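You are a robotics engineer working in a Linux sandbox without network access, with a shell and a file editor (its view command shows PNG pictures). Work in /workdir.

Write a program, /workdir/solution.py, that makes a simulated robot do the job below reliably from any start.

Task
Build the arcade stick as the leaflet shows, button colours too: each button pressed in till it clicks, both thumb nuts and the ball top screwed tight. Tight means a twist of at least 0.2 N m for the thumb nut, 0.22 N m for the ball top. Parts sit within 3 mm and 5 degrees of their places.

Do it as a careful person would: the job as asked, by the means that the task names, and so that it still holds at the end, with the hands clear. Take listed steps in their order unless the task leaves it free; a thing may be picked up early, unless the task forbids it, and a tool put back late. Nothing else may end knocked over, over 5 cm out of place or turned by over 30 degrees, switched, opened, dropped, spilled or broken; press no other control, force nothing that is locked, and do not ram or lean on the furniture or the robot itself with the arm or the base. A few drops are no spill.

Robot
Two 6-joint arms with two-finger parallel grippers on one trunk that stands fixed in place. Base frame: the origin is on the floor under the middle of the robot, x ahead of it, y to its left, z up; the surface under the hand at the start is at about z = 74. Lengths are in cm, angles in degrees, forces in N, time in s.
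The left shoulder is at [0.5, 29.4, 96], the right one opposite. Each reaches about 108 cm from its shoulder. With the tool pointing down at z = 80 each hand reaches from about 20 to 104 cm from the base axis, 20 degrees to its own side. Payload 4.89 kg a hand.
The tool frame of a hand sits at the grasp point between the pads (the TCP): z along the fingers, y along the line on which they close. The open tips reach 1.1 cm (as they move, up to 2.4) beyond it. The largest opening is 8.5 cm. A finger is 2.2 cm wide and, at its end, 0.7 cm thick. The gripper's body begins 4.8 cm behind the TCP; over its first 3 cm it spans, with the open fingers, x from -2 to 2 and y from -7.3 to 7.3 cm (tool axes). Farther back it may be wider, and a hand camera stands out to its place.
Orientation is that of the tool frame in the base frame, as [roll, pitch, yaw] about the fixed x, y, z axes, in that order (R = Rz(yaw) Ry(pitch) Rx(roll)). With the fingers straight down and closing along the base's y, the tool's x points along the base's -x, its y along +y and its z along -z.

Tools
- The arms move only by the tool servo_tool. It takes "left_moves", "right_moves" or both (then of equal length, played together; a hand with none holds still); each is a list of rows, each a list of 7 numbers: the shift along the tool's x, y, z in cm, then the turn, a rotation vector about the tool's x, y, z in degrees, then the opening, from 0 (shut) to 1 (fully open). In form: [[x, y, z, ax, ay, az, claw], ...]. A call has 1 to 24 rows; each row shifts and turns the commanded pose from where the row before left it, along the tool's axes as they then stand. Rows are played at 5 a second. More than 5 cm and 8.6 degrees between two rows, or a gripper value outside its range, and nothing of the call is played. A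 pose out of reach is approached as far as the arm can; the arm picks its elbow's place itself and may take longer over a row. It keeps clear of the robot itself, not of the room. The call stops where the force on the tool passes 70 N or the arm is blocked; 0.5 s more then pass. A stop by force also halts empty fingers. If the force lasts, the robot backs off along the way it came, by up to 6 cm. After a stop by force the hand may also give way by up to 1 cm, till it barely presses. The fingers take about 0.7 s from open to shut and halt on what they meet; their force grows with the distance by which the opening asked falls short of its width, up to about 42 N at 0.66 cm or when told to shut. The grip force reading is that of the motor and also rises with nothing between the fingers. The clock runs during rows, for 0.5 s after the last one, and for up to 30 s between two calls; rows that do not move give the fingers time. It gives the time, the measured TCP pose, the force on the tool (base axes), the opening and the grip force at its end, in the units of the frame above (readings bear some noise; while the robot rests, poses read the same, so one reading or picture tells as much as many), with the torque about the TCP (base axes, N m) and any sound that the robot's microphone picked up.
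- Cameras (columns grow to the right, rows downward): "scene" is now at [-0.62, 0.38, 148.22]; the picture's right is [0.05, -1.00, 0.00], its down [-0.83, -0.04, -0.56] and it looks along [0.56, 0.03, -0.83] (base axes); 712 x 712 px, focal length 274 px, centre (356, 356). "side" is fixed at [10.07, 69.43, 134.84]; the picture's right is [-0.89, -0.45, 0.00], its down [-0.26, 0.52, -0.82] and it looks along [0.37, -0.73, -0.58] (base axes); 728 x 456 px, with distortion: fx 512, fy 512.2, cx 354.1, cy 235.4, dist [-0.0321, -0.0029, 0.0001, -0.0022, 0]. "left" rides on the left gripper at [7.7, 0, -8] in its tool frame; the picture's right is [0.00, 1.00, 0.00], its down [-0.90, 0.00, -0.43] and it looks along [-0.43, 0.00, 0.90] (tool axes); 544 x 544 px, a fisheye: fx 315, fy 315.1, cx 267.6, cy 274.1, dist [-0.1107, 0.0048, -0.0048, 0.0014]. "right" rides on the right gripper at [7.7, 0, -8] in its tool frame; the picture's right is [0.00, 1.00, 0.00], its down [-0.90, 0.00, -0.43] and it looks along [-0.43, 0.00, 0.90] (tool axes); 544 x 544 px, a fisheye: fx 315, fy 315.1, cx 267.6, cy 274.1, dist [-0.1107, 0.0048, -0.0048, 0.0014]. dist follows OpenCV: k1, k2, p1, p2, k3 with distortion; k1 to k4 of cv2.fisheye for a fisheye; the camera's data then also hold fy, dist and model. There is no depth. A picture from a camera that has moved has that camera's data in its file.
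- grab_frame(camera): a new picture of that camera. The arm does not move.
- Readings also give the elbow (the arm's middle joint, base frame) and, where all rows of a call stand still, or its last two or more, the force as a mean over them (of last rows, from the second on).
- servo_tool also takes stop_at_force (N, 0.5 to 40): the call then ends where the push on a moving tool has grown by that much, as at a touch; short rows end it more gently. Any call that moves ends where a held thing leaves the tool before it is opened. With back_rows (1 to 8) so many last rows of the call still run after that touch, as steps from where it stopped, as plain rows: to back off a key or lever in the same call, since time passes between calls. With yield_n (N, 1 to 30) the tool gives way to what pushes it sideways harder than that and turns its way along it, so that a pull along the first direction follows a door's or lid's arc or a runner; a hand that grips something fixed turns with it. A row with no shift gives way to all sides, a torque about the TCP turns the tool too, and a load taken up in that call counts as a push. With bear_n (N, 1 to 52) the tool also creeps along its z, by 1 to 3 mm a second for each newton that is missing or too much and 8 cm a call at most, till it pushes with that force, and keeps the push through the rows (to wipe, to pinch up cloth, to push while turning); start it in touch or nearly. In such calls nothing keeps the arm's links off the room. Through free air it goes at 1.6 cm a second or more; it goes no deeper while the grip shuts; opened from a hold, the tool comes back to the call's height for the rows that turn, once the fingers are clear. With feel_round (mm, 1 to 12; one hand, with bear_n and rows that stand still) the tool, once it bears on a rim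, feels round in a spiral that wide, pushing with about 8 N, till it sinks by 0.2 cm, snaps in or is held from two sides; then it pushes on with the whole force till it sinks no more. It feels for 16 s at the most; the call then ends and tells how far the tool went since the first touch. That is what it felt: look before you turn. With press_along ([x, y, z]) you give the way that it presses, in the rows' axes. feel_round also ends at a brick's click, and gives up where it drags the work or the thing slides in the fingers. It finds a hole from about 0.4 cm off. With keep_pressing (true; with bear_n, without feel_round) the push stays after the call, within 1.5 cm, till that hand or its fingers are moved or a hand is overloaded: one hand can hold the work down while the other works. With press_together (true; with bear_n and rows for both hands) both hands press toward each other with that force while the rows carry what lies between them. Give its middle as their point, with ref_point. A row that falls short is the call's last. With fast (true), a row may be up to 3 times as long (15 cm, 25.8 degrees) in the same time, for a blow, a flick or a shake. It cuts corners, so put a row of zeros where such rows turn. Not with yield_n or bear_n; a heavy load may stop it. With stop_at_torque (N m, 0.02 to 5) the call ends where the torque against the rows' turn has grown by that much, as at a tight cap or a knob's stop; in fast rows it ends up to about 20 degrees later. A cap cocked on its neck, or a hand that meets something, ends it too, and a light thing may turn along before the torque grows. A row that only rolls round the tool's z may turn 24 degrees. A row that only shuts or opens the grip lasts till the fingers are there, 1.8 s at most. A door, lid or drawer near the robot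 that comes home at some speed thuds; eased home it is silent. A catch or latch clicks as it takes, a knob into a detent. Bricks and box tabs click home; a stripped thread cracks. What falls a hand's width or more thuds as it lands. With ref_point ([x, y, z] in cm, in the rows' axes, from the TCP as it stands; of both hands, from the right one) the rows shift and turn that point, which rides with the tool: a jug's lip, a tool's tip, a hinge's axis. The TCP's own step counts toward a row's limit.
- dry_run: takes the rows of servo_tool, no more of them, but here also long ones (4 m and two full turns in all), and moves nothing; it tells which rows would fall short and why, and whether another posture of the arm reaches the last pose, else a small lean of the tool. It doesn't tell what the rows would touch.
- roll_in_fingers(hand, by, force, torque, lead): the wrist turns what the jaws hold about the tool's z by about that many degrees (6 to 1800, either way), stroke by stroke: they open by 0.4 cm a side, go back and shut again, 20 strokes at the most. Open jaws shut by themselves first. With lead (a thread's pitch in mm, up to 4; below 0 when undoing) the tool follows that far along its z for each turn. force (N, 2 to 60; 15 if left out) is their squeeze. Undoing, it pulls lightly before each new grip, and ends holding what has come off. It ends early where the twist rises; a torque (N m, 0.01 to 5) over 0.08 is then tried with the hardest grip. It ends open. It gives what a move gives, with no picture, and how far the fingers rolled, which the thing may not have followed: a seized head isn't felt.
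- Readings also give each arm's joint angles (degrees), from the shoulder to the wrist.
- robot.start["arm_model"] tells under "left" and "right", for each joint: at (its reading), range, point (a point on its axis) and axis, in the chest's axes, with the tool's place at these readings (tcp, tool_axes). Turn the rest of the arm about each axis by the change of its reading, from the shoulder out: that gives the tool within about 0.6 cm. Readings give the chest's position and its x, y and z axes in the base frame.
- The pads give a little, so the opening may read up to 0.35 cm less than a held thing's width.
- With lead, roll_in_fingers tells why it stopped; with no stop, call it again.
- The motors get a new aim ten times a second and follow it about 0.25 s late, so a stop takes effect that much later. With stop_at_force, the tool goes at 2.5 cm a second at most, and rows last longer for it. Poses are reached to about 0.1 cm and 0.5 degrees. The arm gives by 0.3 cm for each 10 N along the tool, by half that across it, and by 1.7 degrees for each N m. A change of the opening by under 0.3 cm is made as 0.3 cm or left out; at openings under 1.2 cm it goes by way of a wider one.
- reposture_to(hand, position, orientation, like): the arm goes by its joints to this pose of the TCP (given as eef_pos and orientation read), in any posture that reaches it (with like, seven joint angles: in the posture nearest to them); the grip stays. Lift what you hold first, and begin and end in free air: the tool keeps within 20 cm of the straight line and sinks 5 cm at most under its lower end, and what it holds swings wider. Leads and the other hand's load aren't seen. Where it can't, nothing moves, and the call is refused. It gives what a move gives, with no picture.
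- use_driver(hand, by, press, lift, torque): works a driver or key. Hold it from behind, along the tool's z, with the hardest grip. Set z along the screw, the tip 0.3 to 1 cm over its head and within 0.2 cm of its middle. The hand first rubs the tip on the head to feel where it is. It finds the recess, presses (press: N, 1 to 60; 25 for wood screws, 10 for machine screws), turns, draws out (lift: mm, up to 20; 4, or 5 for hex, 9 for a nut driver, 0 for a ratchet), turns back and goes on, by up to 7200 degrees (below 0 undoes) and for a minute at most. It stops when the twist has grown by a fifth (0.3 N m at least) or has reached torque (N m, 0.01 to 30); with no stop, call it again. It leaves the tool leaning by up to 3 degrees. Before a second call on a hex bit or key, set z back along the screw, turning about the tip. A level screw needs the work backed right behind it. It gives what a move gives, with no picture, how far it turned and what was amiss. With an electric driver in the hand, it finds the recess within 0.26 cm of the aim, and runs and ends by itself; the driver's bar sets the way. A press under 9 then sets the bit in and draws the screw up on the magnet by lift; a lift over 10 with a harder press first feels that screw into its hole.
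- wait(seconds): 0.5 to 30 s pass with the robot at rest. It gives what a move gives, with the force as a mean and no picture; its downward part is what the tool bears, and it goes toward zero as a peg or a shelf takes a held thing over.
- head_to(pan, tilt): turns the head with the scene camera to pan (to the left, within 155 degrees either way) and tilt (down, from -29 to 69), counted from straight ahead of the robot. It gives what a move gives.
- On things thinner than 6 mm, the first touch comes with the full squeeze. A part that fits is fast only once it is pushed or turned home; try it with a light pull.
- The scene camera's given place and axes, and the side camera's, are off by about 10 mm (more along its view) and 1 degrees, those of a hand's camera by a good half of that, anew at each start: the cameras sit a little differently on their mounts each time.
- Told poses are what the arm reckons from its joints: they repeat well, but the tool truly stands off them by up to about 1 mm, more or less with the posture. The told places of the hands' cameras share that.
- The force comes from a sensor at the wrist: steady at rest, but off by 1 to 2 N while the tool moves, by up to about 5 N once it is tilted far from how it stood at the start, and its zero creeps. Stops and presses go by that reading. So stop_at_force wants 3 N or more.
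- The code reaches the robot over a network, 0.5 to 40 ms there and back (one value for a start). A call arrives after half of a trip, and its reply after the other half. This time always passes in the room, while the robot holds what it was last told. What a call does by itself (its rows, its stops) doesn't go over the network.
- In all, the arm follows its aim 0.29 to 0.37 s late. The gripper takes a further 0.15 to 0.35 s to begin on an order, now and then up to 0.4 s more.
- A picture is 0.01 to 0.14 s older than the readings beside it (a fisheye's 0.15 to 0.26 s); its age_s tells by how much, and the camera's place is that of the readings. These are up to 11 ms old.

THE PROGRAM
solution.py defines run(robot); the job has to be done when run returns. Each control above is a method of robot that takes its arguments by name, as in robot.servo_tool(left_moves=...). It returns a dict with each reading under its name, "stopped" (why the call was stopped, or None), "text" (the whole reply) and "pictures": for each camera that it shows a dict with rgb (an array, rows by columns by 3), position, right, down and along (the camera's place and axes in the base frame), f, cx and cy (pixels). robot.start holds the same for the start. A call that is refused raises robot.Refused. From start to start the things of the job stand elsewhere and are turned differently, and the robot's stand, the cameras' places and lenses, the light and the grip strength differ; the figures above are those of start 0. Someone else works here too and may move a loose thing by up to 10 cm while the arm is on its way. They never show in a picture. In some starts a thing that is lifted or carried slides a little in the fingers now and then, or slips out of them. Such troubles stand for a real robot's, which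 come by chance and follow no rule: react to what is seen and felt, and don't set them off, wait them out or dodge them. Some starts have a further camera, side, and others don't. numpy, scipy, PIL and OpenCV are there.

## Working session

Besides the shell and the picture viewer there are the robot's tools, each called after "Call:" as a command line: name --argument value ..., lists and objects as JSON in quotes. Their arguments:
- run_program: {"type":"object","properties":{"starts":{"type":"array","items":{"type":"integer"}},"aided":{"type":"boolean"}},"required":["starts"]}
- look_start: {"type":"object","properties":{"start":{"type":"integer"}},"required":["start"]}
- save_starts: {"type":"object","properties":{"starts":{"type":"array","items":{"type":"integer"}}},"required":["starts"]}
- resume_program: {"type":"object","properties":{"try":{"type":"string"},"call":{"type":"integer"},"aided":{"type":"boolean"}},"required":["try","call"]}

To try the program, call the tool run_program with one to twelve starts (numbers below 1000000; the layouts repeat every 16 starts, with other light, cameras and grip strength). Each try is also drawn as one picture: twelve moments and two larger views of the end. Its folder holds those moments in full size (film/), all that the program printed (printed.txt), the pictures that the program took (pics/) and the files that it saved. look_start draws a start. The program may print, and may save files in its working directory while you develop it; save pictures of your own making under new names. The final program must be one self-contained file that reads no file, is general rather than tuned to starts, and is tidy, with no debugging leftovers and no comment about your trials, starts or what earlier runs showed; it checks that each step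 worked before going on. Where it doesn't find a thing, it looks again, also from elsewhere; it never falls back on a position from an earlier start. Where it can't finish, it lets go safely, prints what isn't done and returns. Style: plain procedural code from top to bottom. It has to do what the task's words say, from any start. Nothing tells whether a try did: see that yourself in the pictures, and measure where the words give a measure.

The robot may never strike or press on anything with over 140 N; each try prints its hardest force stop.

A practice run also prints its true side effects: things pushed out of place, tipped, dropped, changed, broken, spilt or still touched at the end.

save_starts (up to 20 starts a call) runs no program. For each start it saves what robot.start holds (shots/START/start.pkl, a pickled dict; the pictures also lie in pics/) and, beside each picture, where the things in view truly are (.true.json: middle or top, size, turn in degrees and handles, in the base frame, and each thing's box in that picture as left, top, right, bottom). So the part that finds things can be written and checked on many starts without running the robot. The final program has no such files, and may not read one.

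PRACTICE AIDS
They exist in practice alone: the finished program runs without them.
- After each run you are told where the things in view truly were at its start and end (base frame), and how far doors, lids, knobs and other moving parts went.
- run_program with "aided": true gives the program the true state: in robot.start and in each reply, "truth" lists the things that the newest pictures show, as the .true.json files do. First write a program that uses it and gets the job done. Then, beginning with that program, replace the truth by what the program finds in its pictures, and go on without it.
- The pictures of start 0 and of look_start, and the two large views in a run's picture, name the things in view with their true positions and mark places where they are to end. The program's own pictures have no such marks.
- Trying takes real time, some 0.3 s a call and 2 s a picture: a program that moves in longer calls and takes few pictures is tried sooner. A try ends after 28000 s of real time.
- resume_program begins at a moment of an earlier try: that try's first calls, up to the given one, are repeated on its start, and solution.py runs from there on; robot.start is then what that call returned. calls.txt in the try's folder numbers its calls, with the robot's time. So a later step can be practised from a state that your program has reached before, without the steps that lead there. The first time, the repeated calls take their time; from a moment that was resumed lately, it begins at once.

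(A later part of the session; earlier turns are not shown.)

```bash
cd /workdir; ls; wc -l src/*; cat mk.sh; cat src/10_base.py src/20_motion.py
```

```text
__pycache__
camlib.py
devlib.py
ds.py
ed.py
exp1.py
exp2.py
lg.sh
lib.py
lib0.py
mk.sh
ov.py
pics
py
runs
shots
sol_body.py
solution.py
src
src_bak16
src_bak18
src_bak19
src_bak20
src_bak21
start0
tmp
undef.py
  126 src/10_base.py
  184 src/20_motion.py
  212 src/30_camera.py
   97 src/35_flat.py
   47 src/40_blobs.py
  148 src/45_round.py
  260 src/50_bench.py
  252 src/60_handle.py
  302 src/70_steps.py
   49 src/90_run.py
   94 src/dev_hooks.py
 1771 total
#!/bin/sh
# usage: mk.sh [extra.py]  -> lib.py (no hooks) and solution.py (with hooks)
cat src/[1-8]*.py > lib.py
if [ -n "$1" ]; then cat lib.py $1 src/dev_hooks.py > solution.py; else cat src/[1-9]*.py src/dev_hooks.py > solution.py; fi
python3 -m py_compile solution.py
"""Builds the arcade stick of the leaflet. Lengths are in cm, angles in degrees, forces in N."""
from itertools import product
from types import SimpleNamespace

import cv2
import numpy as np
from scipy.optimize import least_squares
from scipy.spatial.transform import Rotation

# ---------------------------------------------------------------- the robot

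UP = np.array([0.0, 0.0, 1.0])
DOWN = np.diag([-1.0, 1.0, -1.0])             # tool frame with the fingers straight down
CAMERA_PLACE = np.array([7.7, 0.0, -8.0])     # hand camera, in the tool frame
CAMERA_LOOK = np.array([-0.432, 0.0, 0.902])
FULL_GAP = 8.5
GIVE = np.array([0.015, 0.015, 0.04])         # how far the arm gives, per N
TWIST_GIVE = 1.7                              # and per N m
TABLE_HEIGHT = 74.0
HIGH = 30.0                                   # a TCP this far over the tray clears the leaflet too
CRUISE = 12.0                                 # one this far over it clears the kit

# ---------------------------------------------------------------- the kit
# Panel and case share one frame: x to the right, y to the back, z = 0 on the upper face or rim.

TRAY_THICKNESS = 0.6
TRAY_HANDLES = [(x, y) for x in (-38.8, 38.8) for y in np.arange(-10.4, -1.7, 0.7)]
PANEL_THICKNESS = 0.4
PANEL_ON_RAILS = 2.2                          # its upper face over the tray, as delivered
CASE_HEIGHT = 4.7
CASE_HALF = (12.5, 8.0)
LEVER_PLACE = (-7.5, -0.5)
BOARD_PLACE = (4.0, 0.0)
STUDS = [(-10.8, -6.3), (10.8, 6.3)]
PANEL_WEB = (0.1, -1.25)                      # solid panel near its middle
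BUTTONS = [("white", (-3.0, 5.7)), ("black", (0.5, 5.7)), ("white", (4.0, 5.7)),
           ("blue", (-1.8, 0.0)), ("red", (2.0, 1.4)), ("yellow", (5.8, 1.4)), ("green", (9.6, 0.6)),
           ("blue", (-1.8, -3.9)), ("red", (2.0, -2.5)), ("yellow", (5.8, -2.5)), ("green", (9.6, -3.3))]
BUTTON_TOP = 0.79
HOLE_RADIUS = {"white": 1.2, "black": 1.2, "blue": 1.5, "red": 1.5, "yellow": 1.5, "green": 1.5}


# ---------------------------------------------------------------- geometry

def rotation(vector):
    return Rotation.from_rotvec(vector, degrees=True).as_matrix()


def rotation_vector(matrix):
    return Rotation.from_matrix(matrix).as_rotvec(degrees=True)


def spin(yaw):
    return rotation([0, 0, yaw])


def unit(v):
    return v / (np.linalg.norm(v, axis=-1, keepdims=True) + 1e-12)


def wrap(angle, period=360):
    return (angle + period / 2) % period - period / 2


def heading(v):
    return np.degrees(np.arctan2(v[1], v[0]))


def angle_between(a, b):
    return np.degrees(np.arccos(np.clip(unit(a) @ unit(b), -1, 1)))


def swing(a, b):
    """The shortest rotation that takes direction a to direction b, as a rotation vector."""
    axis = np.cross(a, b)
    if np.linalg.norm(axis) < 1e-9:
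        axis = np.cross(a, [0.6, 0.8, 0.0])
    return unit(axis) * angle_between(a, b)


def pose(pos, rot):
    return SimpleNamespace(pos=np.array(pos, float), rot=np.array(rot, float))


def point_of(frame, x, y, z=0.0):
    return frame.pos + frame.rot @ [x, y, z]


def seen_from(frame, points):
    return (points - frame.pos) @ frame.rot


def level_distance(a, b):
    return np.linalg.norm(np.asarray(a)[..., :2] - np.asarray(b)[..., :2], axis=-1)


def tilt_of(frame):
    return angle_between(frame.rot[:, 2], UP)


def level_pose(frame, z):
    return pose([frame.pos[0], frame.pos[1], z], spin(heading(frame.rot[:, 0])))


def compose(a, b):
    return pose(a.pos + a.rot @ b.pos, a.rot @ b.rot)


def inverse(a):
    return pose(-a.rot.T @ a.pos, a.rot.T)


def nudged(frame, change):
    return pose(frame.pos + change[:3], rotation(change[3:]) @ frame.rot)


def tool_rotation(yaw, pitch=0.0):
    """Fingers down at this yaw; a positive pitch swings the hand's camera side upward."""
    return spin(yaw) @ rotation([0, pitch, 0]) @ DOWN


def tip_reach(gap):
    """How far the finger tips stand beyond the TCP."""
    return float(np.interp(gap, [1.7, 3.45, 5.13, 6.84, 8.5], [2.42, 2.33, 2.08, 1.7, 1.1]))


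# ---------------------------------------------------------------- moving an arm

def require(condition, trouble):
    """Ends the present try at a step if something is amiss."""
    if not condition:
        raise RuntimeError(trouble)


def new_arm(robot, side):
    """aim is the commanded pose, held the part in the fingers, hint where the present step's part was left
    or lost, mount the error of the camera's told place, and popped whether a button was heard to come loose."""
    joint = robot.start["arm_model"][side]["point"][0]
    arm = SimpleNamespace(robot=robot, side=side, base=np.array(joint[:2]), reply=robot.start,
                          claw=1.0, held=None, hint=None, popped=False, mount=np.zeros(6),
                          tray=TABLE_HEIGHT + TRAY_THICKNESS)
    arm.aim = tool_pose(arm)
    return arm


def reading(arm, name):
    return arm.reply[f"{arm.side}_{name}"]


def tool_pose(arm):
    rot = Rotation.from_euler("xyz", reading(arm, "orientation"), degrees=True).as_matrix()
    return pose(reading(arm, "eef_pos"), rot)


def natural_yaw(arm, pos):
    """The yaw at which the last joint is in the middle of its range."""
    away = pos[:2] - arm.base
    offset = np.degrees(np.arcsin(min(1.0, 13.3 / np.linalg.norm(away))))
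    return heading(away) + (offset if arm.side == "left" else -offset)


def yaw_and_lean(arm, tool):
    lean = swing(-UP, tool.rot[:, 2])
    yaw = heading(-(rotation(-lean) @ tool.rot)[:, 0])
    middle = natural_yaw(arm, tool.pos)
    return middle + wrap(yaw - middle), lean


def path(arm, start, end, step=4.8, turn_step=8.4):
    """Poses along a straight way, a row apart; the wrist turns the way that keeps it in range."""
    (yaw0, lean0), (yaw1, lean1) = yaw_and_lean(arm, start), yaw_and_lean(arm, end)
    turn = abs(yaw1 - yaw0) + np.linalg.norm(lean1 - lean0)
    count = max(1, int(np.ceil(max(np.linalg.norm(end.pos - start.pos) / step, turn / turn_step))))
    return [pose(start.pos + s * (end.pos - start.pos),
                 rotation(lean0 + s * (lean1 - lean0)) @ tool_rotation(yaw0 + s * (yaw1 - yaw0)))
            for s in np.arange(1, count + 1) / count]


def rows_for(start, poses, claw):
    rows = []
    for target in poses:
        step = compose(inverse(start), target)
        rows.append([*step.pos.tolist(), *rotation_vector(step.rot).tolist(), float(claw)])
        start = target
    return rows


def reaches(arm, *corners):
    """Whether the arm can go through these poses, one after the other."""
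    poses = [arm.aim]
    for corner in corners:
        poses += path(arm, poses[-1], corner, 30, 60)
    rows = rows_for(arm.aim, poses[1:], arm.claw)
    return "every row is in reach" in arm.robot.dry_run(**{f"{arm.side}_moves": rows})["text"]


def play(arm, poses, **options):
    """Leads the tool through the poses. Returns False if it was stopped on the way."""
    for first in range(0, len(poses), 24):
        part = poses[first:first + 24]
        rows = rows_for(arm.aim, part, arm.claw)
        arm.reply = arm.robot.servo_tool(**{f"{arm.side}_moves": rows}, **options)
        arm.popped |= "pop" in arm.reply["text"].partition("heard")[2].split("\n")[0]
        if arm.reply["stopped"]:
            now = tool_pose(arm)
            nearest = min([arm.aim] + part, key=lambda p: np.linalg.norm(rotation_vector(p.rot.T @ now.rot)))
            arm.aim = pose(now.pos, nearest.rot)
            return False
        arm.aim = part[-1]
    return True


def move(arm, *targets, gap=None, step=4.8):
    """Moves through free air and comes to rest; the last bit is slow, which makes it exact."""
    if gap is not None:
        arm.claw = gap / FULL_GAP
    for corners in (targets, targets[-1:]):
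        poses, start = [], arm.aim
        for corner in corners:
            *way, end = path(arm, start, corner, step)
            back = (way[-1] if way else start).pos - end.pos
            if np.linalg.norm(back) > 0.6:
                way.append(pose(end.pos + 0.3 * unit(back), end.rot))
            poses += way + [end]
            start = end
        arrived = play(arm, poses + [end])
        now = tool_pose(arm)
        drift = rotation_vector(now.rot @ arm.aim.rot.T)
        arm.aim = pose(now.pos, rotation(drift * (0.4 if np.linalg.norm(drift) < 1 else 1)) @ arm.aim.rot)
        check_grip(arm)
        require(arrived, "the hand was stopped on its way")
        if np.linalg.norm(now.pos - end.pos) < 0.3 and np.linalg.norm(drift) < 1:
            return
    require(np.linalg.norm(now.pos - end.pos) < 0.6 and np.linalg.norm(drift) < 2, "the hand did not get to its place")


def note_let_go(arm):
    if arm.held:
        arm.hint, arm.held = compose(tool_pose(arm), arm.held).pos, None


def check_grip(arm):
    held = arm.held
    if held and reading(arm, "finger_gap") < held.width - 0.5:
        note_let_go(arm)
        require(False, f"the {held.shape.name} slipped out of the fingers")


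def at_height(tool, z):
    return pose([tool.pos[0], tool.pos[1], z], tool.rot)


def travel(arm, target, height, **options):
    """Goes up to this height at least, across, and down to the target."""
    height = max(height, target.pos[2])
    corners = [at_height(arm.aim, height)] if arm.aim.pos[2] < height - 0.3 else []
    corners += [at_height(target, height)] if target.pos[2] < height - 0.3 else []
    move(arm, *corners, target, **options)


def feel_down(arm, z, force=4, step=0.25):
    """Goes slowly down to z or to a touch, and returns the height of the TCP."""
    play(arm, path(arm, arm.aim, at_height(arm.aim, z), step), stop_at_force=force)
    check_grip(arm)
    return tool_pose(arm).pos[2]


def press(arm, force, rows=3, **options):
    """Pushes down with this force and returns the height of the TCP."""
    play(arm, [arm.aim] * rows, bear_n=force, press_along=(-UP @ arm.aim.rot).tolist(), **options)
    now = tool_pose(arm)
    arm.aim = pose(now.pos - GIVE * np.abs(reading(arm, "contact_force")) * UP, arm.aim.rot)
    check_grip(arm)
    return now.pos[2]


def push(arm, force, low):
    """Presses for as long as the TCP sinks and is above low. Returns its height."""
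    height = np.inf
    for _ in range(6):
        before, height = height, press(arm, force)
        if not low < height < before - 0.1:
            break
    return height


def relax(arm):
    """Takes back the load with which the hand bears on something, be it a push or a twist."""
    for _ in range(2):
        now = tool_pose(arm)
        load = np.r_[GIVE * reading(arm, "contact_force"), TWIST_GIVE * np.array(reading(arm, "torque"))]
        arm.aim = nudged(now, -load)
        play(arm, [now, now])


def set_gap(arm, gap):
    arm.claw = gap / FULL_GAP
    play(arm, [arm.aim])
    return reading(arm, "finger_gap")


def touch_height(arm, spot, margin):
    """Feels with the shut finger tips how high the surface near this spot is."""
    tool = pose(spot + tip_reach(0) * UP, arm.aim.rot)
    move(arm, at_height(tool, max(arm.aim.pos[2], tool.pos[2] + margin)), gap=0)
    set_gap(arm, 0)
    move(arm, at_height(tool, tool.pos[2] + margin))
    return feel_down(arm, tool.pos[2] - min(margin, 1.2), 3, 0.2) - tip_reach(0)
```

```bash
cd /workdir; cat src/40_blobs.py src/50_bench.py
```

```text
# ---------------------------------------------------------------- patches of colour

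def tints(rgb):
    """For each colour, how strongly each pixel shows it, and from what strength on that counts."""
    r, g, b = np.moveaxis(np.log(rgb.astype(np.float32) + 8), -1, 0)
    return {"red": (np.maximum(r - np.maximum(g, b), 0.1), 0.35),
            "yellow": (np.maximum(np.minimum(r, g) - b, 0.1), 0.2),
            "green": (np.maximum(g - np.maximum(r, b), 0.0), 0.12),
            "blue": (np.maximum(b - g, 0.0), 0.15),
            "white": (np.minimum(np.minimum(r, g), b), 0.14),
            "grey": (np.minimum(r - b, -0.1), 0.3),
            "black": (-np.maximum(np.maximum(r, g), b), 0.55)}


def standing_out(strength, length):
    """What is left of the strength when all that runs on for this many cells is taken off."""
    ground = []
    for angle in range(0, 180, 15):
        line = np.zeros((2 * (length // 2) + 1,) * 2, np.uint8)
        end = np.round(spin(angle)[:2, 0] * (length // 2)).astype(int)
        cv2.line(line, tuple((length // 2 - end).tolist()), tuple((length // 2 + end).tolist()), 1)
        ground.append(cv2.morphologyEx(strength, cv2.MORPH_OPEN, line))
    return strength - np.max(ground, 0)


def find_blobs(view, centre, half, cell=0.15):
    grid = level_grid(centre, half, cell)
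    pixels = project(view, grid)
    image = cv2.GaussianBlur(sample(view.rgb, pixels), (0, 0), 0.9)
    coarse = grid[::4, ::4]
    hidden = behind_hand(view, coarse.reshape(-1, 3)).reshape(coarse.shape[:2])
    hidden = cv2.dilate(cv2.resize(hidden.astype(np.uint8), grid.shape[1::-1]), np.ones((7, 7)))
    seen = in_picture(view, pixels) & (hidden == 0)
    blobs = []
    for colour, (strength, least) in tints(image).items():
        strength = standing_out(strength, int(8 / cell))
        mask = cv2.morphologyEx(((strength > least) & seen).astype(np.uint8), cv2.MORPH_CLOSE, np.ones((3, 3)))
        cv2.drawContours(mask, cv2.findContours(mask, cv2.RETR_EXTERNAL, cv2.CHAIN_APPROX_SIMPLE)[0], -1, 1, -1)
        depth = cv2.distanceTransform(np.pad(mask, 1), cv2.DIST_L2, 5)[1:-1, 1:-1] * cell
        depth = cv2.GaussianBlur(depth, (0, 0), 0.7) + 0.06
        while depth.max() > (0.45 if colour == "black" else 0.8):
            _, radius, _, (column, row) = cv2.minMaxLoc(depth)
            cv2.circle(depth, (column, row), int((radius + 1.0) / cell), 0, -1)
            blobs.append(SimpleNamespace(colour=colour, pos=grid[row, column], radius=radius))
    return blobs


# ---------------------------------------------------------------- what lies where

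WRIST_BOXES = np.array([((-4.3, -4.5, -30.0), (4.3, 4.5, -7.8)), ((2.0, -2.5, -10.5), (9.7, 2.5, -6.5))])
LEAFLET_SLOPE = 0.53
SURVEYS = [[(-14, -13), (5, -13), (26, -13), (28, 11), (4, 12)],
           [(16, 4), (34, 6), (34, -14), (16, -14), (-3, -14), (-26, -12), (-26, 10), (-8, 10), (2, 2)]]
LEFT_PLACES = [(-20, -14), (-3, -16), (12, -14), (-28, -4), (-24, 8), (14, 2)]


def new_bench():
    """blobs are the patches of colour seen so far, fitted what stands on the panel, ruled_out the
    places already looked at in vain, and snags the points where a finger met something unseen."""
    fitted = [SimpleNamespace(place=stud, radius=0.4, top=1.2) for stud in STUDS]
    return SimpleNamespace(case=None, panel=None, closed=False, fitted=fitted, shaft=LEVER_PLACE, blobs=[],
                           ruled_out=[], leaflet=np.empty((0, 3)), snags=np.empty((0, 3)))


def facing(bench):
    """The tool's yaw with the camera toward the front of the case."""
    return heading(bench.case.rot[:, 1])


def post(place, bottom, top, radius):
    return np.vstack([circle(place[0], place[1], z, r, 0)[::2, :3]
                      for z in np.arange(top, bottom, -0.9) for r in (radius, radius / 2)])


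def obstacles(arm, bench, least=0.0):
    """Points on everything that the hand has to keep clear of; of the blobs, those over the least radius."""
    case = [rectangle(0, 0, z, *CASE_HALF, 0, 0.5)[:, :3] for z in np.arange(0, -CASE_HEIGHT, -0.9)]
    case += [post(thing.place, 0, thing.top, thing.radius) for thing in bench.fitted]
    case += [post(place, -CASE_HEIGHT, -1.5, 0.45) for place in TRAY_HANDLES]
    points = [(np.vstack(case) + PANEL_THICKNESS * UP) @ bench.case.rot.T + bench.case.pos, bench.leaflet, bench.snags]
    if not bench.closed and not (arm.held and arm.held.shape is PANEL):
        points.append(PANEL.outline[:, :3] @ bench.panel.rot.T + bench.panel.pos)
    return np.vstack(points + [post(blob.pos, arm.tray - 0.5, arm.tray + 3, min(blob.radius + 0.1, 1.75))
                               for blob in bench.blobs if blob.radius > least and not over_case(bench, blob.pos)])


def room(points, tool, gap):
    """How far the hand stays from the nearest of the points; below 0 it hits one."""
    local = seen_from(tool, points[np.linalg.norm(points - tool.pos, axis=1) < 24])
    boxes = np.vstack([hand_boxes(gap), WRIST_BOXES])
    beyond = np.maximum(boxes.min(1)[:, None] - local, local - boxes.max(1)[:, None])
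    return (np.linalg.norm(np.maximum(beyond, 0), axis=2) + np.minimum(beyond.max(2), 0)).min(initial=10)


def off_the_wall(bench, tool):
    """Whether the forearm keeps clear of the wall at the table's right end."""
    return seen_from(bench.case, point_of(tool, 0, 0, -24))[0] < 50


def over_case(bench, pos, margin=0.0):
    return np.all(np.abs(seen_from(bench.case, pos)[..., :2]) < np.add(CASE_HALF, margin), axis=-1)


def find_leaflet(views, bench, cell=0.3):
    """Points on the leaflet: the leaning plane behind the case on which the views agree."""
    def on_plane(x, foot, height):
        local = np.stack([x, foot + LEAFLET_SLOPE * height, height - CASE_HEIGHT - TRAY_THICKNESS], -1)
        return local @ bench.case.rot.T + bench.case.pos

    xs, feet, agreement = np.arange(-40, 40, cell), np.arange(9, 26, 0.4), []
    x, height = np.meshgrid(xs, np.arange(3.5, 17, cell))
    for foot in feet:
        prints = []
        for view in views:
            pixels = project(view, on_plane(x, foot, height))
            grey = sample(view.rgb, pixels).mean(2)
            fine = cv2.GaussianBlur(grey, (0, 0), 0.8) - cv2.GaussianBlur(grey, (0, 0), 3)
            prints.append(fine / np.sqrt(cv2.GaussianBlur(fine ** 2, (0, 0), 3) + 16) * in_picture(view, pixels))
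        agreement.append((np.sum(prints, 0) ** 2 - np.sum(np.square(prints), 0)).mean(0) / 2)
    agreement = np.minimum(cv2.blur(np.array(agreement), (9, 1)), 1.0) - 0.35
    found = []
    for middle in feet[8:-8]:
        for slope in np.arange(-0.26, 0.27, 0.02):
            line = middle + slope * xs
            total = np.cumsum(agreement[np.abs(line - feet[:, None]).argmin(0), np.arange(len(xs))])
            last = (total - np.minimum.accumulate(total)).argmax()
            first = total[:last + 1].argmin()
            found.append((total[last] - total[first], middle, slope, xs[first], xs[last]))
    _, middle, slope, left, right = max(found)
    if right - left < 15:
        middle, slope, left, right = 12.0, 0.0, -25.0, 25.0     # not seen: keep off the whole back
    x, height = np.meshgrid(np.arange(right + 1, min(left, right - 44) - 1, -0.8), np.arange(0, 28, 0.8))
    return on_plane(x, middle + slope * x - 0.4, height).reshape(-1, 3)


def note_blobs(arm, bench, view):
    """Adds the view's patches of colour that may be loose parts on the table or on the panel."""
    level, top = arm.tray + 1.5, bench.case.pos[2] + 1.2
    for blob in find_blobs(view, np.array([*view.tool.pos[:2], level]), 21):
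        sight = blob.pos + np.linspace(0, 1, 30)[:, None] * (view.pos - blob.pos)
        x, y, _ = seen_from(bench.case, blob.pos)
        if not (abs(x) < 48 and -28.5 < y < 26) or np.any(level_distance(bench.leaflet, blob.pos) < 1):
            continue
        if not np.any(over_case(bench, sight, 0.4) & (sight[:, 2] < top)):
            if bench.closed or np.any(np.abs(seen_from(bench.panel, blob.pos)[:2]) > np.add(CASE_HALF, 0.8)):
                bench.blobs.append(blob)
        elif bench.closed:
            blob.pos = on_level(view, project(view, blob.pos), top)
            local = seen_from(bench.case, blob.pos)[:2]
            if over_case(bench, blob.pos) and all(level_distance(local, thing.place) > 1.8 for thing in bench.fitted):
                bench.blobs.append(blob)


def forget_blobs(bench, pos, radius):
    bench.blobs = [blob for blob in bench.blobs if level_distance(blob.pos, pos) > radius]


def survey(arm, bench, stations, turn=0):
    bench.blobs, bench.ruled_out, views = [], [], []
    for x, y in stations:
        target = pose(point_of(bench.case, x, y, 14), tool_rotation(facing(bench) + turn))
        if reaches(arm, target):
            travel(arm, target, target.pos[2], gap=FULL_GAP)
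            views.append(look(arm))
    if not len(bench.leaflet):
        bench.leaflet = find_leaflet(views, bench)
    for view in views:
        note_blobs(arm, bench, view)


def stations_over(arm, place, height, turns):
    """Poses over a place, or as near it as the arm gets, with the wrist turned by these angles."""
    for shift in (0, 2, 4, 6, 9, -3, -6, -9):
        over = np.array([*(place[:2] + shift * unit(unit(place[:2] - arm.base) + [1, 0])), arm.tray + height])
        now = yaw_and_lean(arm, arm.aim)[0]
        yaws = sorted(natural_yaw(arm, over) + np.array(turns), key=lambda yaw: abs(yaw - now))
        stations = [pose(over, tool_rotation(yaw)) for yaw in yaws]
        if reaches(arm, *stations):
            return stations
    return []


def look_closely(arm, bench, place):
    """Two views of a place from different sides."""
    views = []
    for station in stations_over(arm, place, CRUISE + 1.5 * over_case(bench, place), (-35, 35)):
        travel(arm, station, station.pos[2], gap=FULL_GAP)
        views.append(look(arm))
    forget_blobs(bench, place, 7.5)
    known = bench.blobs
    bench.blobs = []
    for view in views:
        note_blobs(arm, bench, view)
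    bench.blobs = known + [blob for blob in bench.blobs if level_distance(blob.pos, place) < 13]
    return views


def likely_places(bench, shape, colour, hint):
    """Where the part may lie, the likeliest place first. One that was lost is searched for before its twin."""
    tint = ("yellow", "white") if shape is NUT else ("black", "grey") if colour == "black" else (colour,)
    blobs = [blob for blob in bench.blobs if blob.colour in tint]
    places = []
    for blob in blobs:
        mates = [mate for mate in blobs if level_distance(mate.pos, blob.pos) < 1.5]
        weights = [0.02 + np.exp(-((mate.radius - 0.93 * shape.radius) / 0.3) ** 2) / (1 + (mate.colour != colour))
                   for mate in mates]
        pos = np.average([mate.pos for mate in mates], axis=0, weights=weights)
        x, y, _ = seen_from(bench.case, pos)
        off_tray = max(0, abs(x) - 38, y - 13, -y - 24)
        doubt = 3 * over_case(bench, pos) if hint is None else level_distance(pos, hint) / 3
        places.append((max(weights) * min(len(mates), 3) ** 0.5 / (1 + off_tray / 2 + doubt), pos))
    return [pos for _, pos in sorted(places, key=lambda place: -place[0])
            if all(level_distance(pos, other) > 1.7 or seen not in (shape.name + colour, "")
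                   for other, seen in bench.ruled_out)]


def is_fitted(bench, part):
    local = seen_from(bench.panel, part.pos)
    return any(level_distance(local, thing.place) < 0.6 and abs(thing.radius - part.shape.radius) < 0.01
               for thing in bench.fitted)


def find_round(arm, bench, shape, colour):
    """Looks for the part at the likely places, and surveys the table anew when they run out."""
    for stations, turn in [(None, 0), (SURVEYS[0], 0), (SURVEYS[1], 0), (SURVEYS[0] + SURVEYS[1], 50)]:
        if stations:
            survey(arm, bench, stations, turn)
        hint = None if stations else arm.hint
        for count in range(6):
            places = [hint] if hint is not None and count == 0 else likely_places(bench, shape, colour, hint)
            if not places:
                break
            views = look_closely(arm, bench, places[0])
            nearby = [pos for pos in likely_places(bench, shape, colour, hint) if level_distance(pos, places[0]) < 2.5]
            near = (nearby + places)[0]
            ground = bench.panel.pos[2] if over_case(bench, near) else arm.tray
            part = views and recognise(views, near, ground, colour, over_case(bench, near))
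            if part and part.shape is shape and part.colour == colour and not is_fitted(bench, part):
                settle(arm, bench, part, ground, views)
                return part
            bench.ruled_out += [(pos, shape.name + colour) for pos in (places[0], near)]
    require(False, f"no {colour} {shape.name} was found")


def settle(arm, bench, part, ground, views):
    """Completes a found part: the level of the ground round it, and which way its top points. Where that
    is a matter of choice, it points to the right, as the hand needs it at the work spot."""
    lowest = lowest_point(part.shape, part)
    levels = [ground] if over_case(bench, part.pos) else [ground, ground - TRAY_THICKNESS, ground + part.shape.stand]
    foot = min(levels, key=lambda level: abs(level - lowest))
    part.ground = min(ground, foot)
    if abs(foot - lowest) < 0.25:
        part.pos[2] += foot - lowest
    forget_blobs(bench, part.pos, max(part.shape.radius, part.shape.half) + 0.5)
    if part.shape is SLEEVE and tilt_of(part) > 84 and part.rot[:, 2] @ bench.case.rot[:, 0] < 0:
        part.rot = part.rot @ rotation([180, 0, 0])
    if part.shape is BALL:
        hole = find_hole(arm, bench, part, views)
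        part.rot = np.eye(3) if hole is None else rotation(swing(UP, -hole))
    if tilt_of(part) > 174:
        part.rot = bench.case.rot @ rotation([0, 179, 0])


def find_hole(arm, bench, ball, views):
    """Looks for the ball's hole from above, then from all sides; unseen, it faces down."""
    holes = [hole for hole in (hole_in_ball(view, ball) for view in views) if hole is not None]
    points = obstacles(arm, bench)
    for turn in (-120, -40, 40, 120):
        station = viewpoint(ball.pos, 19, natural_yaw(arm, ball.pos) + turn, -22)
        if not holes and room(points, station, FULL_GAP) > 1 and off_the_wall(bench, station) and reaches(arm, station):
            travel(arm, station, arm.tray + CRUISE)
            holes = [hole for hole in [hole_in_ball(look(arm), ball)] if hole is not None]
    return unit(np.sum(holes, 0)) if holes else None


def find_in_view(arm, shape, places, height, yaw, barred=None):
    """Looks for a flat part from over each place in turn, and returns it once it is right below."""
    places = [np.array(place[:2], float) for place in places]
    for _ in range(len(places) + 4):
        if not places:
            break
        place = places.pop(0)
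        for station in stations_over(arm, place, height, [wrap(yaw - natural_yaw(arm, place))]):
            travel(arm, station, station.pos[2], gap=FULL_GAP)
            view = look(arm)
            middle = pose(on_level(view, view.centre, arm.tray + shape.height), np.eye(3))
            part = find_flat([view], shape, middle, 6 + 0.7 * height, barred=barred)
            if part and level_distance(part.pos, place) < 0.5 * height - 2:
                return part
            if part:
                places.insert(0, part.pos[:2])
    require(False, f"the {shape.name} was not found")


def find_fallen(arm, bench, shape):
    """Looks where a flat part has left the fingers, if it has; there it may lie tilted on other things."""
    views = arm.hint is not None and look_closely(arm, bench, arm.hint)
    for tilt in (0, 10, 20, 30) if views else ():
        planes = [pose([*arm.hint[:2], arm.tray + shape.height + lift], rotation(spin(azimuth) @ [tilt, 0, 0]))
                  for lift in (0, 1.5, 3, 4.5) for azimuth in range(0, 360, 45 if tilt else 360)]
        fits = [find_flat(views, shape, plane, 11) for plane in planes]
        part = best_supported(fit for fit in fits if fit and fit.pos[2] > arm.tray + shape.height - 1)
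        if part:
            return part
    return None
```

```bash
cd /workdir; cat src/60_handle.py
```

```text
# ---------------------------------------------------------------- taking, carrying, putting down

LEAN_DOWN, LEAN_UP = -30, 60                  # the pitches between which the hand clears the tray


def grip_option(tool, width, cost=0.0, end=None, extras=(1.4, 0.7)):
    """A way to take a part. end is the tool's pitch for setting it down, if that is to follow, and
    extras are how much wider than the part the fingers may open."""
    return SimpleNamespace(pos=tool.pos, rot=tool.rot, width=width, cost=cost, end=end, extras=extras)


def approach(arm, tool):
    return at_height(tool, max(arm.tray + CRUISE - 1, tool.pos[2] + 5))


def choose_grip(arm, bench, options):
    """The grip and the opening that keep the hand clearest of everything else. Small blobs count
    less, as they may be shadows, and snags count more."""
    point_sets = [obstacles(arm, bench), obstacles(arm, bench, 0.95), bench.snags]

    def merit(choice):
        tool, gap = choice
        turn = abs(yaw_and_lean(arm, tool)[0] - natural_yaw(arm, tool.pos))
        clear = np.minimum([room(points, tool, gap) for points in point_sets], 0.7)
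        drawback = tool.cost + (clear < 0.05) @ [0.7, 1.0, 1.0] + 3 * (turn > 160) + turn / 600
        return clear[:2].mean() + 0.4 * (gap - tool.width) - drawback

    choices = [(tool, tool.width + extra) for tool in options if off_the_wall(bench, tool) for extra in tool.extras]
    for tool, gap in sorted(choices, key=merit, reverse=True):
        if reaches(arm, approach(arm, tool), tool):
            return tool, gap
    require(False, "the part is out of reach")


def grasp(arm, bench, shape, part, tool, gap, hang):
    """Lowers the open fingers round the part and shuts them. hang is how far the part or the
    fingers reach below the TCP. After a snag, a higher hold will do."""
    arm.hint = part.pos
    travel(arm, approach(arm, tool), arm.tray + CRUISE - 1, gap=gap)
    if feel_down(arm, tool.pos[2], 5, 0.5) > tool.pos[2] + (0.7 if len(bench.snags) else 0.35):
        tips = [point_of(tool_pose(arm), x, side * (gap / 2 + 0.4), tip_reach(gap))
                for x in (-1, 0, 1) for side in (-1, 1)]
        bench.snags = np.vstack([bench.snags, tips])
        require(False, f"a finger met something beside the {shape.name}")
    shut = set_gap(arm, 0)
    require(abs(shut - tool.width) < 0.4, f"the fingers did not shut on the {shape.name}")
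    bench.snags = np.empty((0, 3))
    grip = compose(inverse(tool_pose(arm)), part)
    arm.held = SimpleNamespace(pos=grip.pos, rot=grip.rot, shape=shape, width=shut, gap=gap, hang=hang,
                               pitch=tool.end, home=arm.aim)
    away = min((part.pos - point_of(bench.case, *handle) for handle in TRAY_HANDLES), key=np.linalg.norm) * [1, 1, 0]
    if np.linalg.norm(away) < tool.width / 2 + 1.2 and shape is not PANEL:
        move(arm, pose(arm.aim.pos + 0.2 * UP + 0.8 * unit(away), arm.aim.rot))


def carry(arm, bench, target):
    """Takes the held part to a tool pose, just over whatever is on the way. The hand leans only once it is there."""
    points, way = obstacles(arm, bench), np.linspace(arm.aim.pos, target.pos, 25)
    spread = 14 if arm.held.shape is PANEL else 5.5
    below = points[(level_distance(points[:, None], way).min(1) < spread) & (points[:, 2] < arm.tray + 9.5)]
    height = max(target.pos[2], below[:, 2].max(initial=arm.tray + 2) + 1.5 + arm.held.hang)
    yaw, lean = yaw_and_lean(arm, target)
    if np.linalg.norm(lean) > 25:
        travel(arm, pose([*target.pos[:2], height], tool_rotation(yaw)), height, step=3.0)
    travel(arm, target, height, step=3.0)


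def release(arm, gap):
    """Opens the fingers and lifts the hand straight off."""
    note_let_go(arm)
    set_gap(arm, gap)
    move(arm, at_height(arm.aim, max(arm.tray + CRUISE, arm.aim.pos[2] + 4)))


def put_down(arm, bench):
    """Sets the held part down at its home."""
    home = arm.held.home
    carry(arm, bench, at_height(home, home.pos[2] + 1.5))
    feel_down(arm, home.pos[2] - 0.9, 3, 0.2)
    release(arm, arm.held.gap)


def round_grip(part, rot, depth, floor, cost, end, by_ends=False):
    """The grip with the finger tips this far beyond the part's middle, but over the floor."""
    width = 2 * (part.shape.half if by_ends else part.shape.radius)
    tool = pose(part.pos - (tip_reach(width) - depth) * rot[:, 2], rot)
    corners = [point_of(tool, x, y * (width / 2 + 1.3), tip_reach(width)) for x in (-1.12, 1.12) for y in (-1, 1)]
    lift = max(0, floor - min(corner[2] for corner in corners))
    misses = lift > depth + part.shape.half - 0.15
    return grip_option(at_height(tool, tool.pos[2] + lift), width, cost + lift + 3 * misses, end)


def work_spot(arm, bench, pitches=(0, LEAN_DOWN, LEAN_UP)):
    """A free place on the tray before the case, where the hand can lean along its front, and the hand's yaw
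    there. Leaning far, the right hand then points to its own side; the other way round its forearm hangs low."""
    points, yaw, choices = obstacles(arm, bench), facing(bench) + 90, []
    for x, y in product(range(10, -16, -2), (-16, -17.5, -14.5, -13)):
        spot = point_of(bench.case, x, y, -CASE_HEIGHT)
        rots = [tool_rotation(yaw, pitch) for pitch in pitches]
        tools = [pose(spot + 1.4 * UP - 2 * rot[:, 2], rot) for rot in rots]
        clear = min([1.2, level_distance(points, spot).min() - 3] + [room(points, tool, 4.8) for tool in tools])
        choices.append((clear, spot, tools))
    for _, spot, tools in sorted(choices, key=lambda choice: -choice[0]):
        if reaches(arm, *[at_height(tool, arm.tray + CRUISE + 1) for tool in tools], tools[-1]):
            return spot, yaw
    require(False, "there is no place to set a part down")


def resting_pose(held, rot, spot):
    """The tool pose, turned as rot, in which the held round part rests at the spot."""
    middle = spot + resting_height(held.shape, (rot @ held.rot)[:, 2]) * UP
    return pose(middle - rot @ held.pos, rot)


def set_home_upright(arm, bench):
    """Makes the work spot the place where the held round part is to be set down, upright."""
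    spot, yaw = work_spot(arm, bench)
    lean = swing((tool_rotation(yaw) @ arm.held.rot)[:, 2], UP)
    lean = unit(lean) * min(np.linalg.norm(lean), 35)
    arm.held.home = resting_pose(arm.held, rotation(lean) @ tool_rotation(yaw), spot)


def stand_up(arm, bench, part):
    """Takes a part that is tilted, lying or hard to reach to the work spot and turns it toward upright
    on the way. Where the hand has no room to lean, the part is only laid there, ready for the next turn."""
    axis, tilt = part.rot[:, 2], tilt_of(part)
    floor = max(part.ground, arm.tray if tilt < 55 else 0) + 0.12
    options, all_round = [], list(product(facing(bench) + np.arange(0, 360, 15), (0, 18)))
    if tilt < 24:
        for yaw, pitch in all_round:
            rot = rotation(swing(UP, axis)) @ tool_rotation(yaw, pitch)
            options.append(round_grip(part, rot, max(part.shape.depth, 0.2), floor, pitch / 40, pitch))
    else:
        turn = min(90, tilt if tilt < 105 else tilt - 90)
        shallow = max(floor, point_of(part, 0, 0, part.shape.waist)[2] - 0.35)
        for side, (lowest, cost) in product((1, -1), [(floor, 0.0), (shallow, 0.8)]):
            yaw = heading(-side * axis)
            first = min(0, max(LEAN_DOWN, 50 - turn)) if side > 0 else 0
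            if LEAN_DOWN <= first + side * turn <= LEAN_UP:
                depth = 0.45 if first + side * turn > 45 else 0.7
                options.append(round_grip(part, tool_rotation(yaw, first), depth, lowest, cost, first + side * turn))
            cost += 1.0 if tilt > 45 else 0.3
            options += [round_grip(part, tool_rotation(yaw, pitch), 0.7, lowest, cost + abs(pitch) / 40, pitch)
                        for pitch in (0, 18, -18)]
        if part.shape is BALL or abs(tilt - 90) > 40:
            options += [round_grip(part, tool_rotation(yaw, pitch), 0.7, floor, 1.3 + pitch / 40, pitch)
                        for yaw, pitch in all_round]
        elif 70 < tilt < 110:
            options += [round_grip(part, tool_rotation(heading(axis) + yaw), 0.5, floor, 1.8, 0, by_ends=True)
                        for yaw in (90, -90)]
    tool, gap = choose_grip(arm, bench, options)
    grasp(arm, bench, part.shape, part, tool, gap, 4.3)
    spot, yaw = work_spot(arm, bench)
    top = (tool_rotation(0, tool.end) @ arm.held.rot)[:, 2]
    if np.hypot(*top[:2]) > 0.3:                        # lay its top toward the right
        yaw -= 180 + heading(top)
    arm.held.home = resting_pose(arm.held, tool_rotation(yaw, tool.end), spot)
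    put_down(arm, bench)


def upright_grip(part, yaw):
    """A washer that is off its stand lies so low that only the corners of the finger tips hold it."""
    if part.shape is not WASHER or part.pos[2] > part.ground + 0.45:
        return round_grip(part, tool_rotation(yaw), part.shape.depth, part.ground + 0.12, 0, 0)
    rot = tool_rotation(yaw, 20)
    tool = pose(part.pos - rot @ [-1.05, 0, 2.25] - 0.2 * UP, rot)
    return grip_option(tool, 2 * part.shape.radius - 0.1, end=20, extras=[0.7])


def fetch_round(arm, bench, shape, colour):
    """Finds the part, stands it up or gets it out of a tight place if need be, and takes it upright."""
    for _ in range(5):
        part = find_round(arm, bench, shape, colour)
        grip = pose(part.pos + UP, tool_rotation(natural_yaw(arm, part.pos)))
        hemmed_in = shape is not WASHER and np.any(level_distance(bench.snags, part.pos) < 3.5)
        if tilt_of(part) < 1 and not hemmed_in and reaches(arm, approach(arm, grip), grip):
            break
        stand_up(arm, bench, part)
    require(tilt_of(part) < 1, f"the {shape.name} would not stand up")
    tool, gap = choose_grip(arm, bench, [upright_grip(part, yaw) for yaw in range(0, 360, 10)])
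    hang = max(tool.pos[2] - part.pos[2] + shape.half, tip_reach(2 * shape.radius))
    grasp(arm, bench, shape, part, tool, gap, hang)
    arm.held.pos[1] = 0
    if shape is WASHER:
        move(arm, at_height(arm.aim, arm.aim.pos[2] + 0.9), step=0.3)
    if shape is BALL:                                   # if it won't go on, turning it brings its hole into sight
        spot, yaw = work_spot(arm, bench)
        arm.held.home = resting_pose(arm.held, tool_rotation(yaw, LEAN_UP), spot)
    elif abs(part.ground - arm.tray) > 0.3:
        set_home_upright(arm, bench)


def flat_grips(shape, part):
    """The ways to take the lever unit or the board. By the ends of its long header, the board can
    only be set down elsewhere."""
    if shape is LEVER:
        grips = [((0, 0, -1.4), turn, 5.3, 0) for turn in (0, 90, 180, 270)]
    else:
        grips = [((x, 0, 0), turn, 3.6, abs(x) / 8) for x in (0, -0.8, 0.8, -1.6, 1.6) for turn in (0, 180)]
        grips += [((0, y, 0.2), turn, 5.46, 1.0) for y in (-0.5, -1.4) for turn in (90, 270)]
    options = []
    for (tips, turn, width, cost), pitch in product(grips, (0, 15, -15)):
        rot = tool_rotation(turn, pitch)
        grip = pose(tips + abs(pitch) / 60 * UP - tip_reach(width) * rot[:, 2], rot)
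        options.append(grip_option(compose(part, grip), width, cost + abs(pitch) / 5, pitch if cost >= 1 else None))
    return options


def fetch_flat(arm, bench, shape, near):
    """Finds the lever unit or the board, first near this place before the case, and takes it."""
    for _ in range(3):
        places = [point_of(bench.case, x, y) for x, y in [near] + LEFT_PLACES]
        part = (find_fallen(arm, bench, shape)
                or find_in_view(arm, shape, places, CRUISE + 1, facing(bench), lambda pos: over_case(bench, pos)))
        part = fit_flat(look_closely(arm, bench, part.pos), shape, part, [0.4, 0.4, 0.3, 3, 3, 3])
        require(part.support > shape.least - 0.1, f"the {shape.name} has been moved")
        bench.blobs = [blob for blob in bench.blobs if np.any(np.abs(seen_from(part, blob.pos)[:2]) > shape.size + 0.7)]
        if tilt_of(part) < 3:
            part = level_pose(part, part.pos[2])
        tool, gap = choose_grip(arm, bench, flat_grips(shape, part))
        grasp(arm, bench, shape, part, tool, gap, tool.pos[2] - part.pos[2] + shape.height)
        if tool.end is None:
            return
        spot, yaw = work_spot(arm, bench, [tool.end])
        rot = tool_rotation(yaw, tool.end)
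        arm.held.home = pose(spot + shape.height * UP - rot @ arm.held.pos, rot)
        put_down(arm, bench)
    require(False, f"the {shape.name} is hemmed in")


def held_over(arm, frame):
    """The tool pose that brings the held part into this pose."""
    return compose(frame, inverse(arm.held))


def insert(arm, goal, enough, force, spiral, touch=3):
    """Lowers the held part to the goal. If it stops above enough, the hand pushes, and then feels for
    the way in. Both are heights of the part. Returns the height that it reached."""
    drop = -(arm.aim.rot @ arm.held.pos)[2]
    height = feel_down(arm, goal + drop, touch, 0.2) - drop
    if height > enough:
        height = push(arm, force, enough + drop) - drop
    if height > enough:
        press(arm, force, feel_round=spiral)
        relax(arm)
        height = push(arm, force, enough + drop) - drop
    require(height < enough, f"the {arm.held.shape.name} did not go in")
    if height < goal - 0.3:
        move(arm, at_height(arm.aim, goal + drop))
    return height
```

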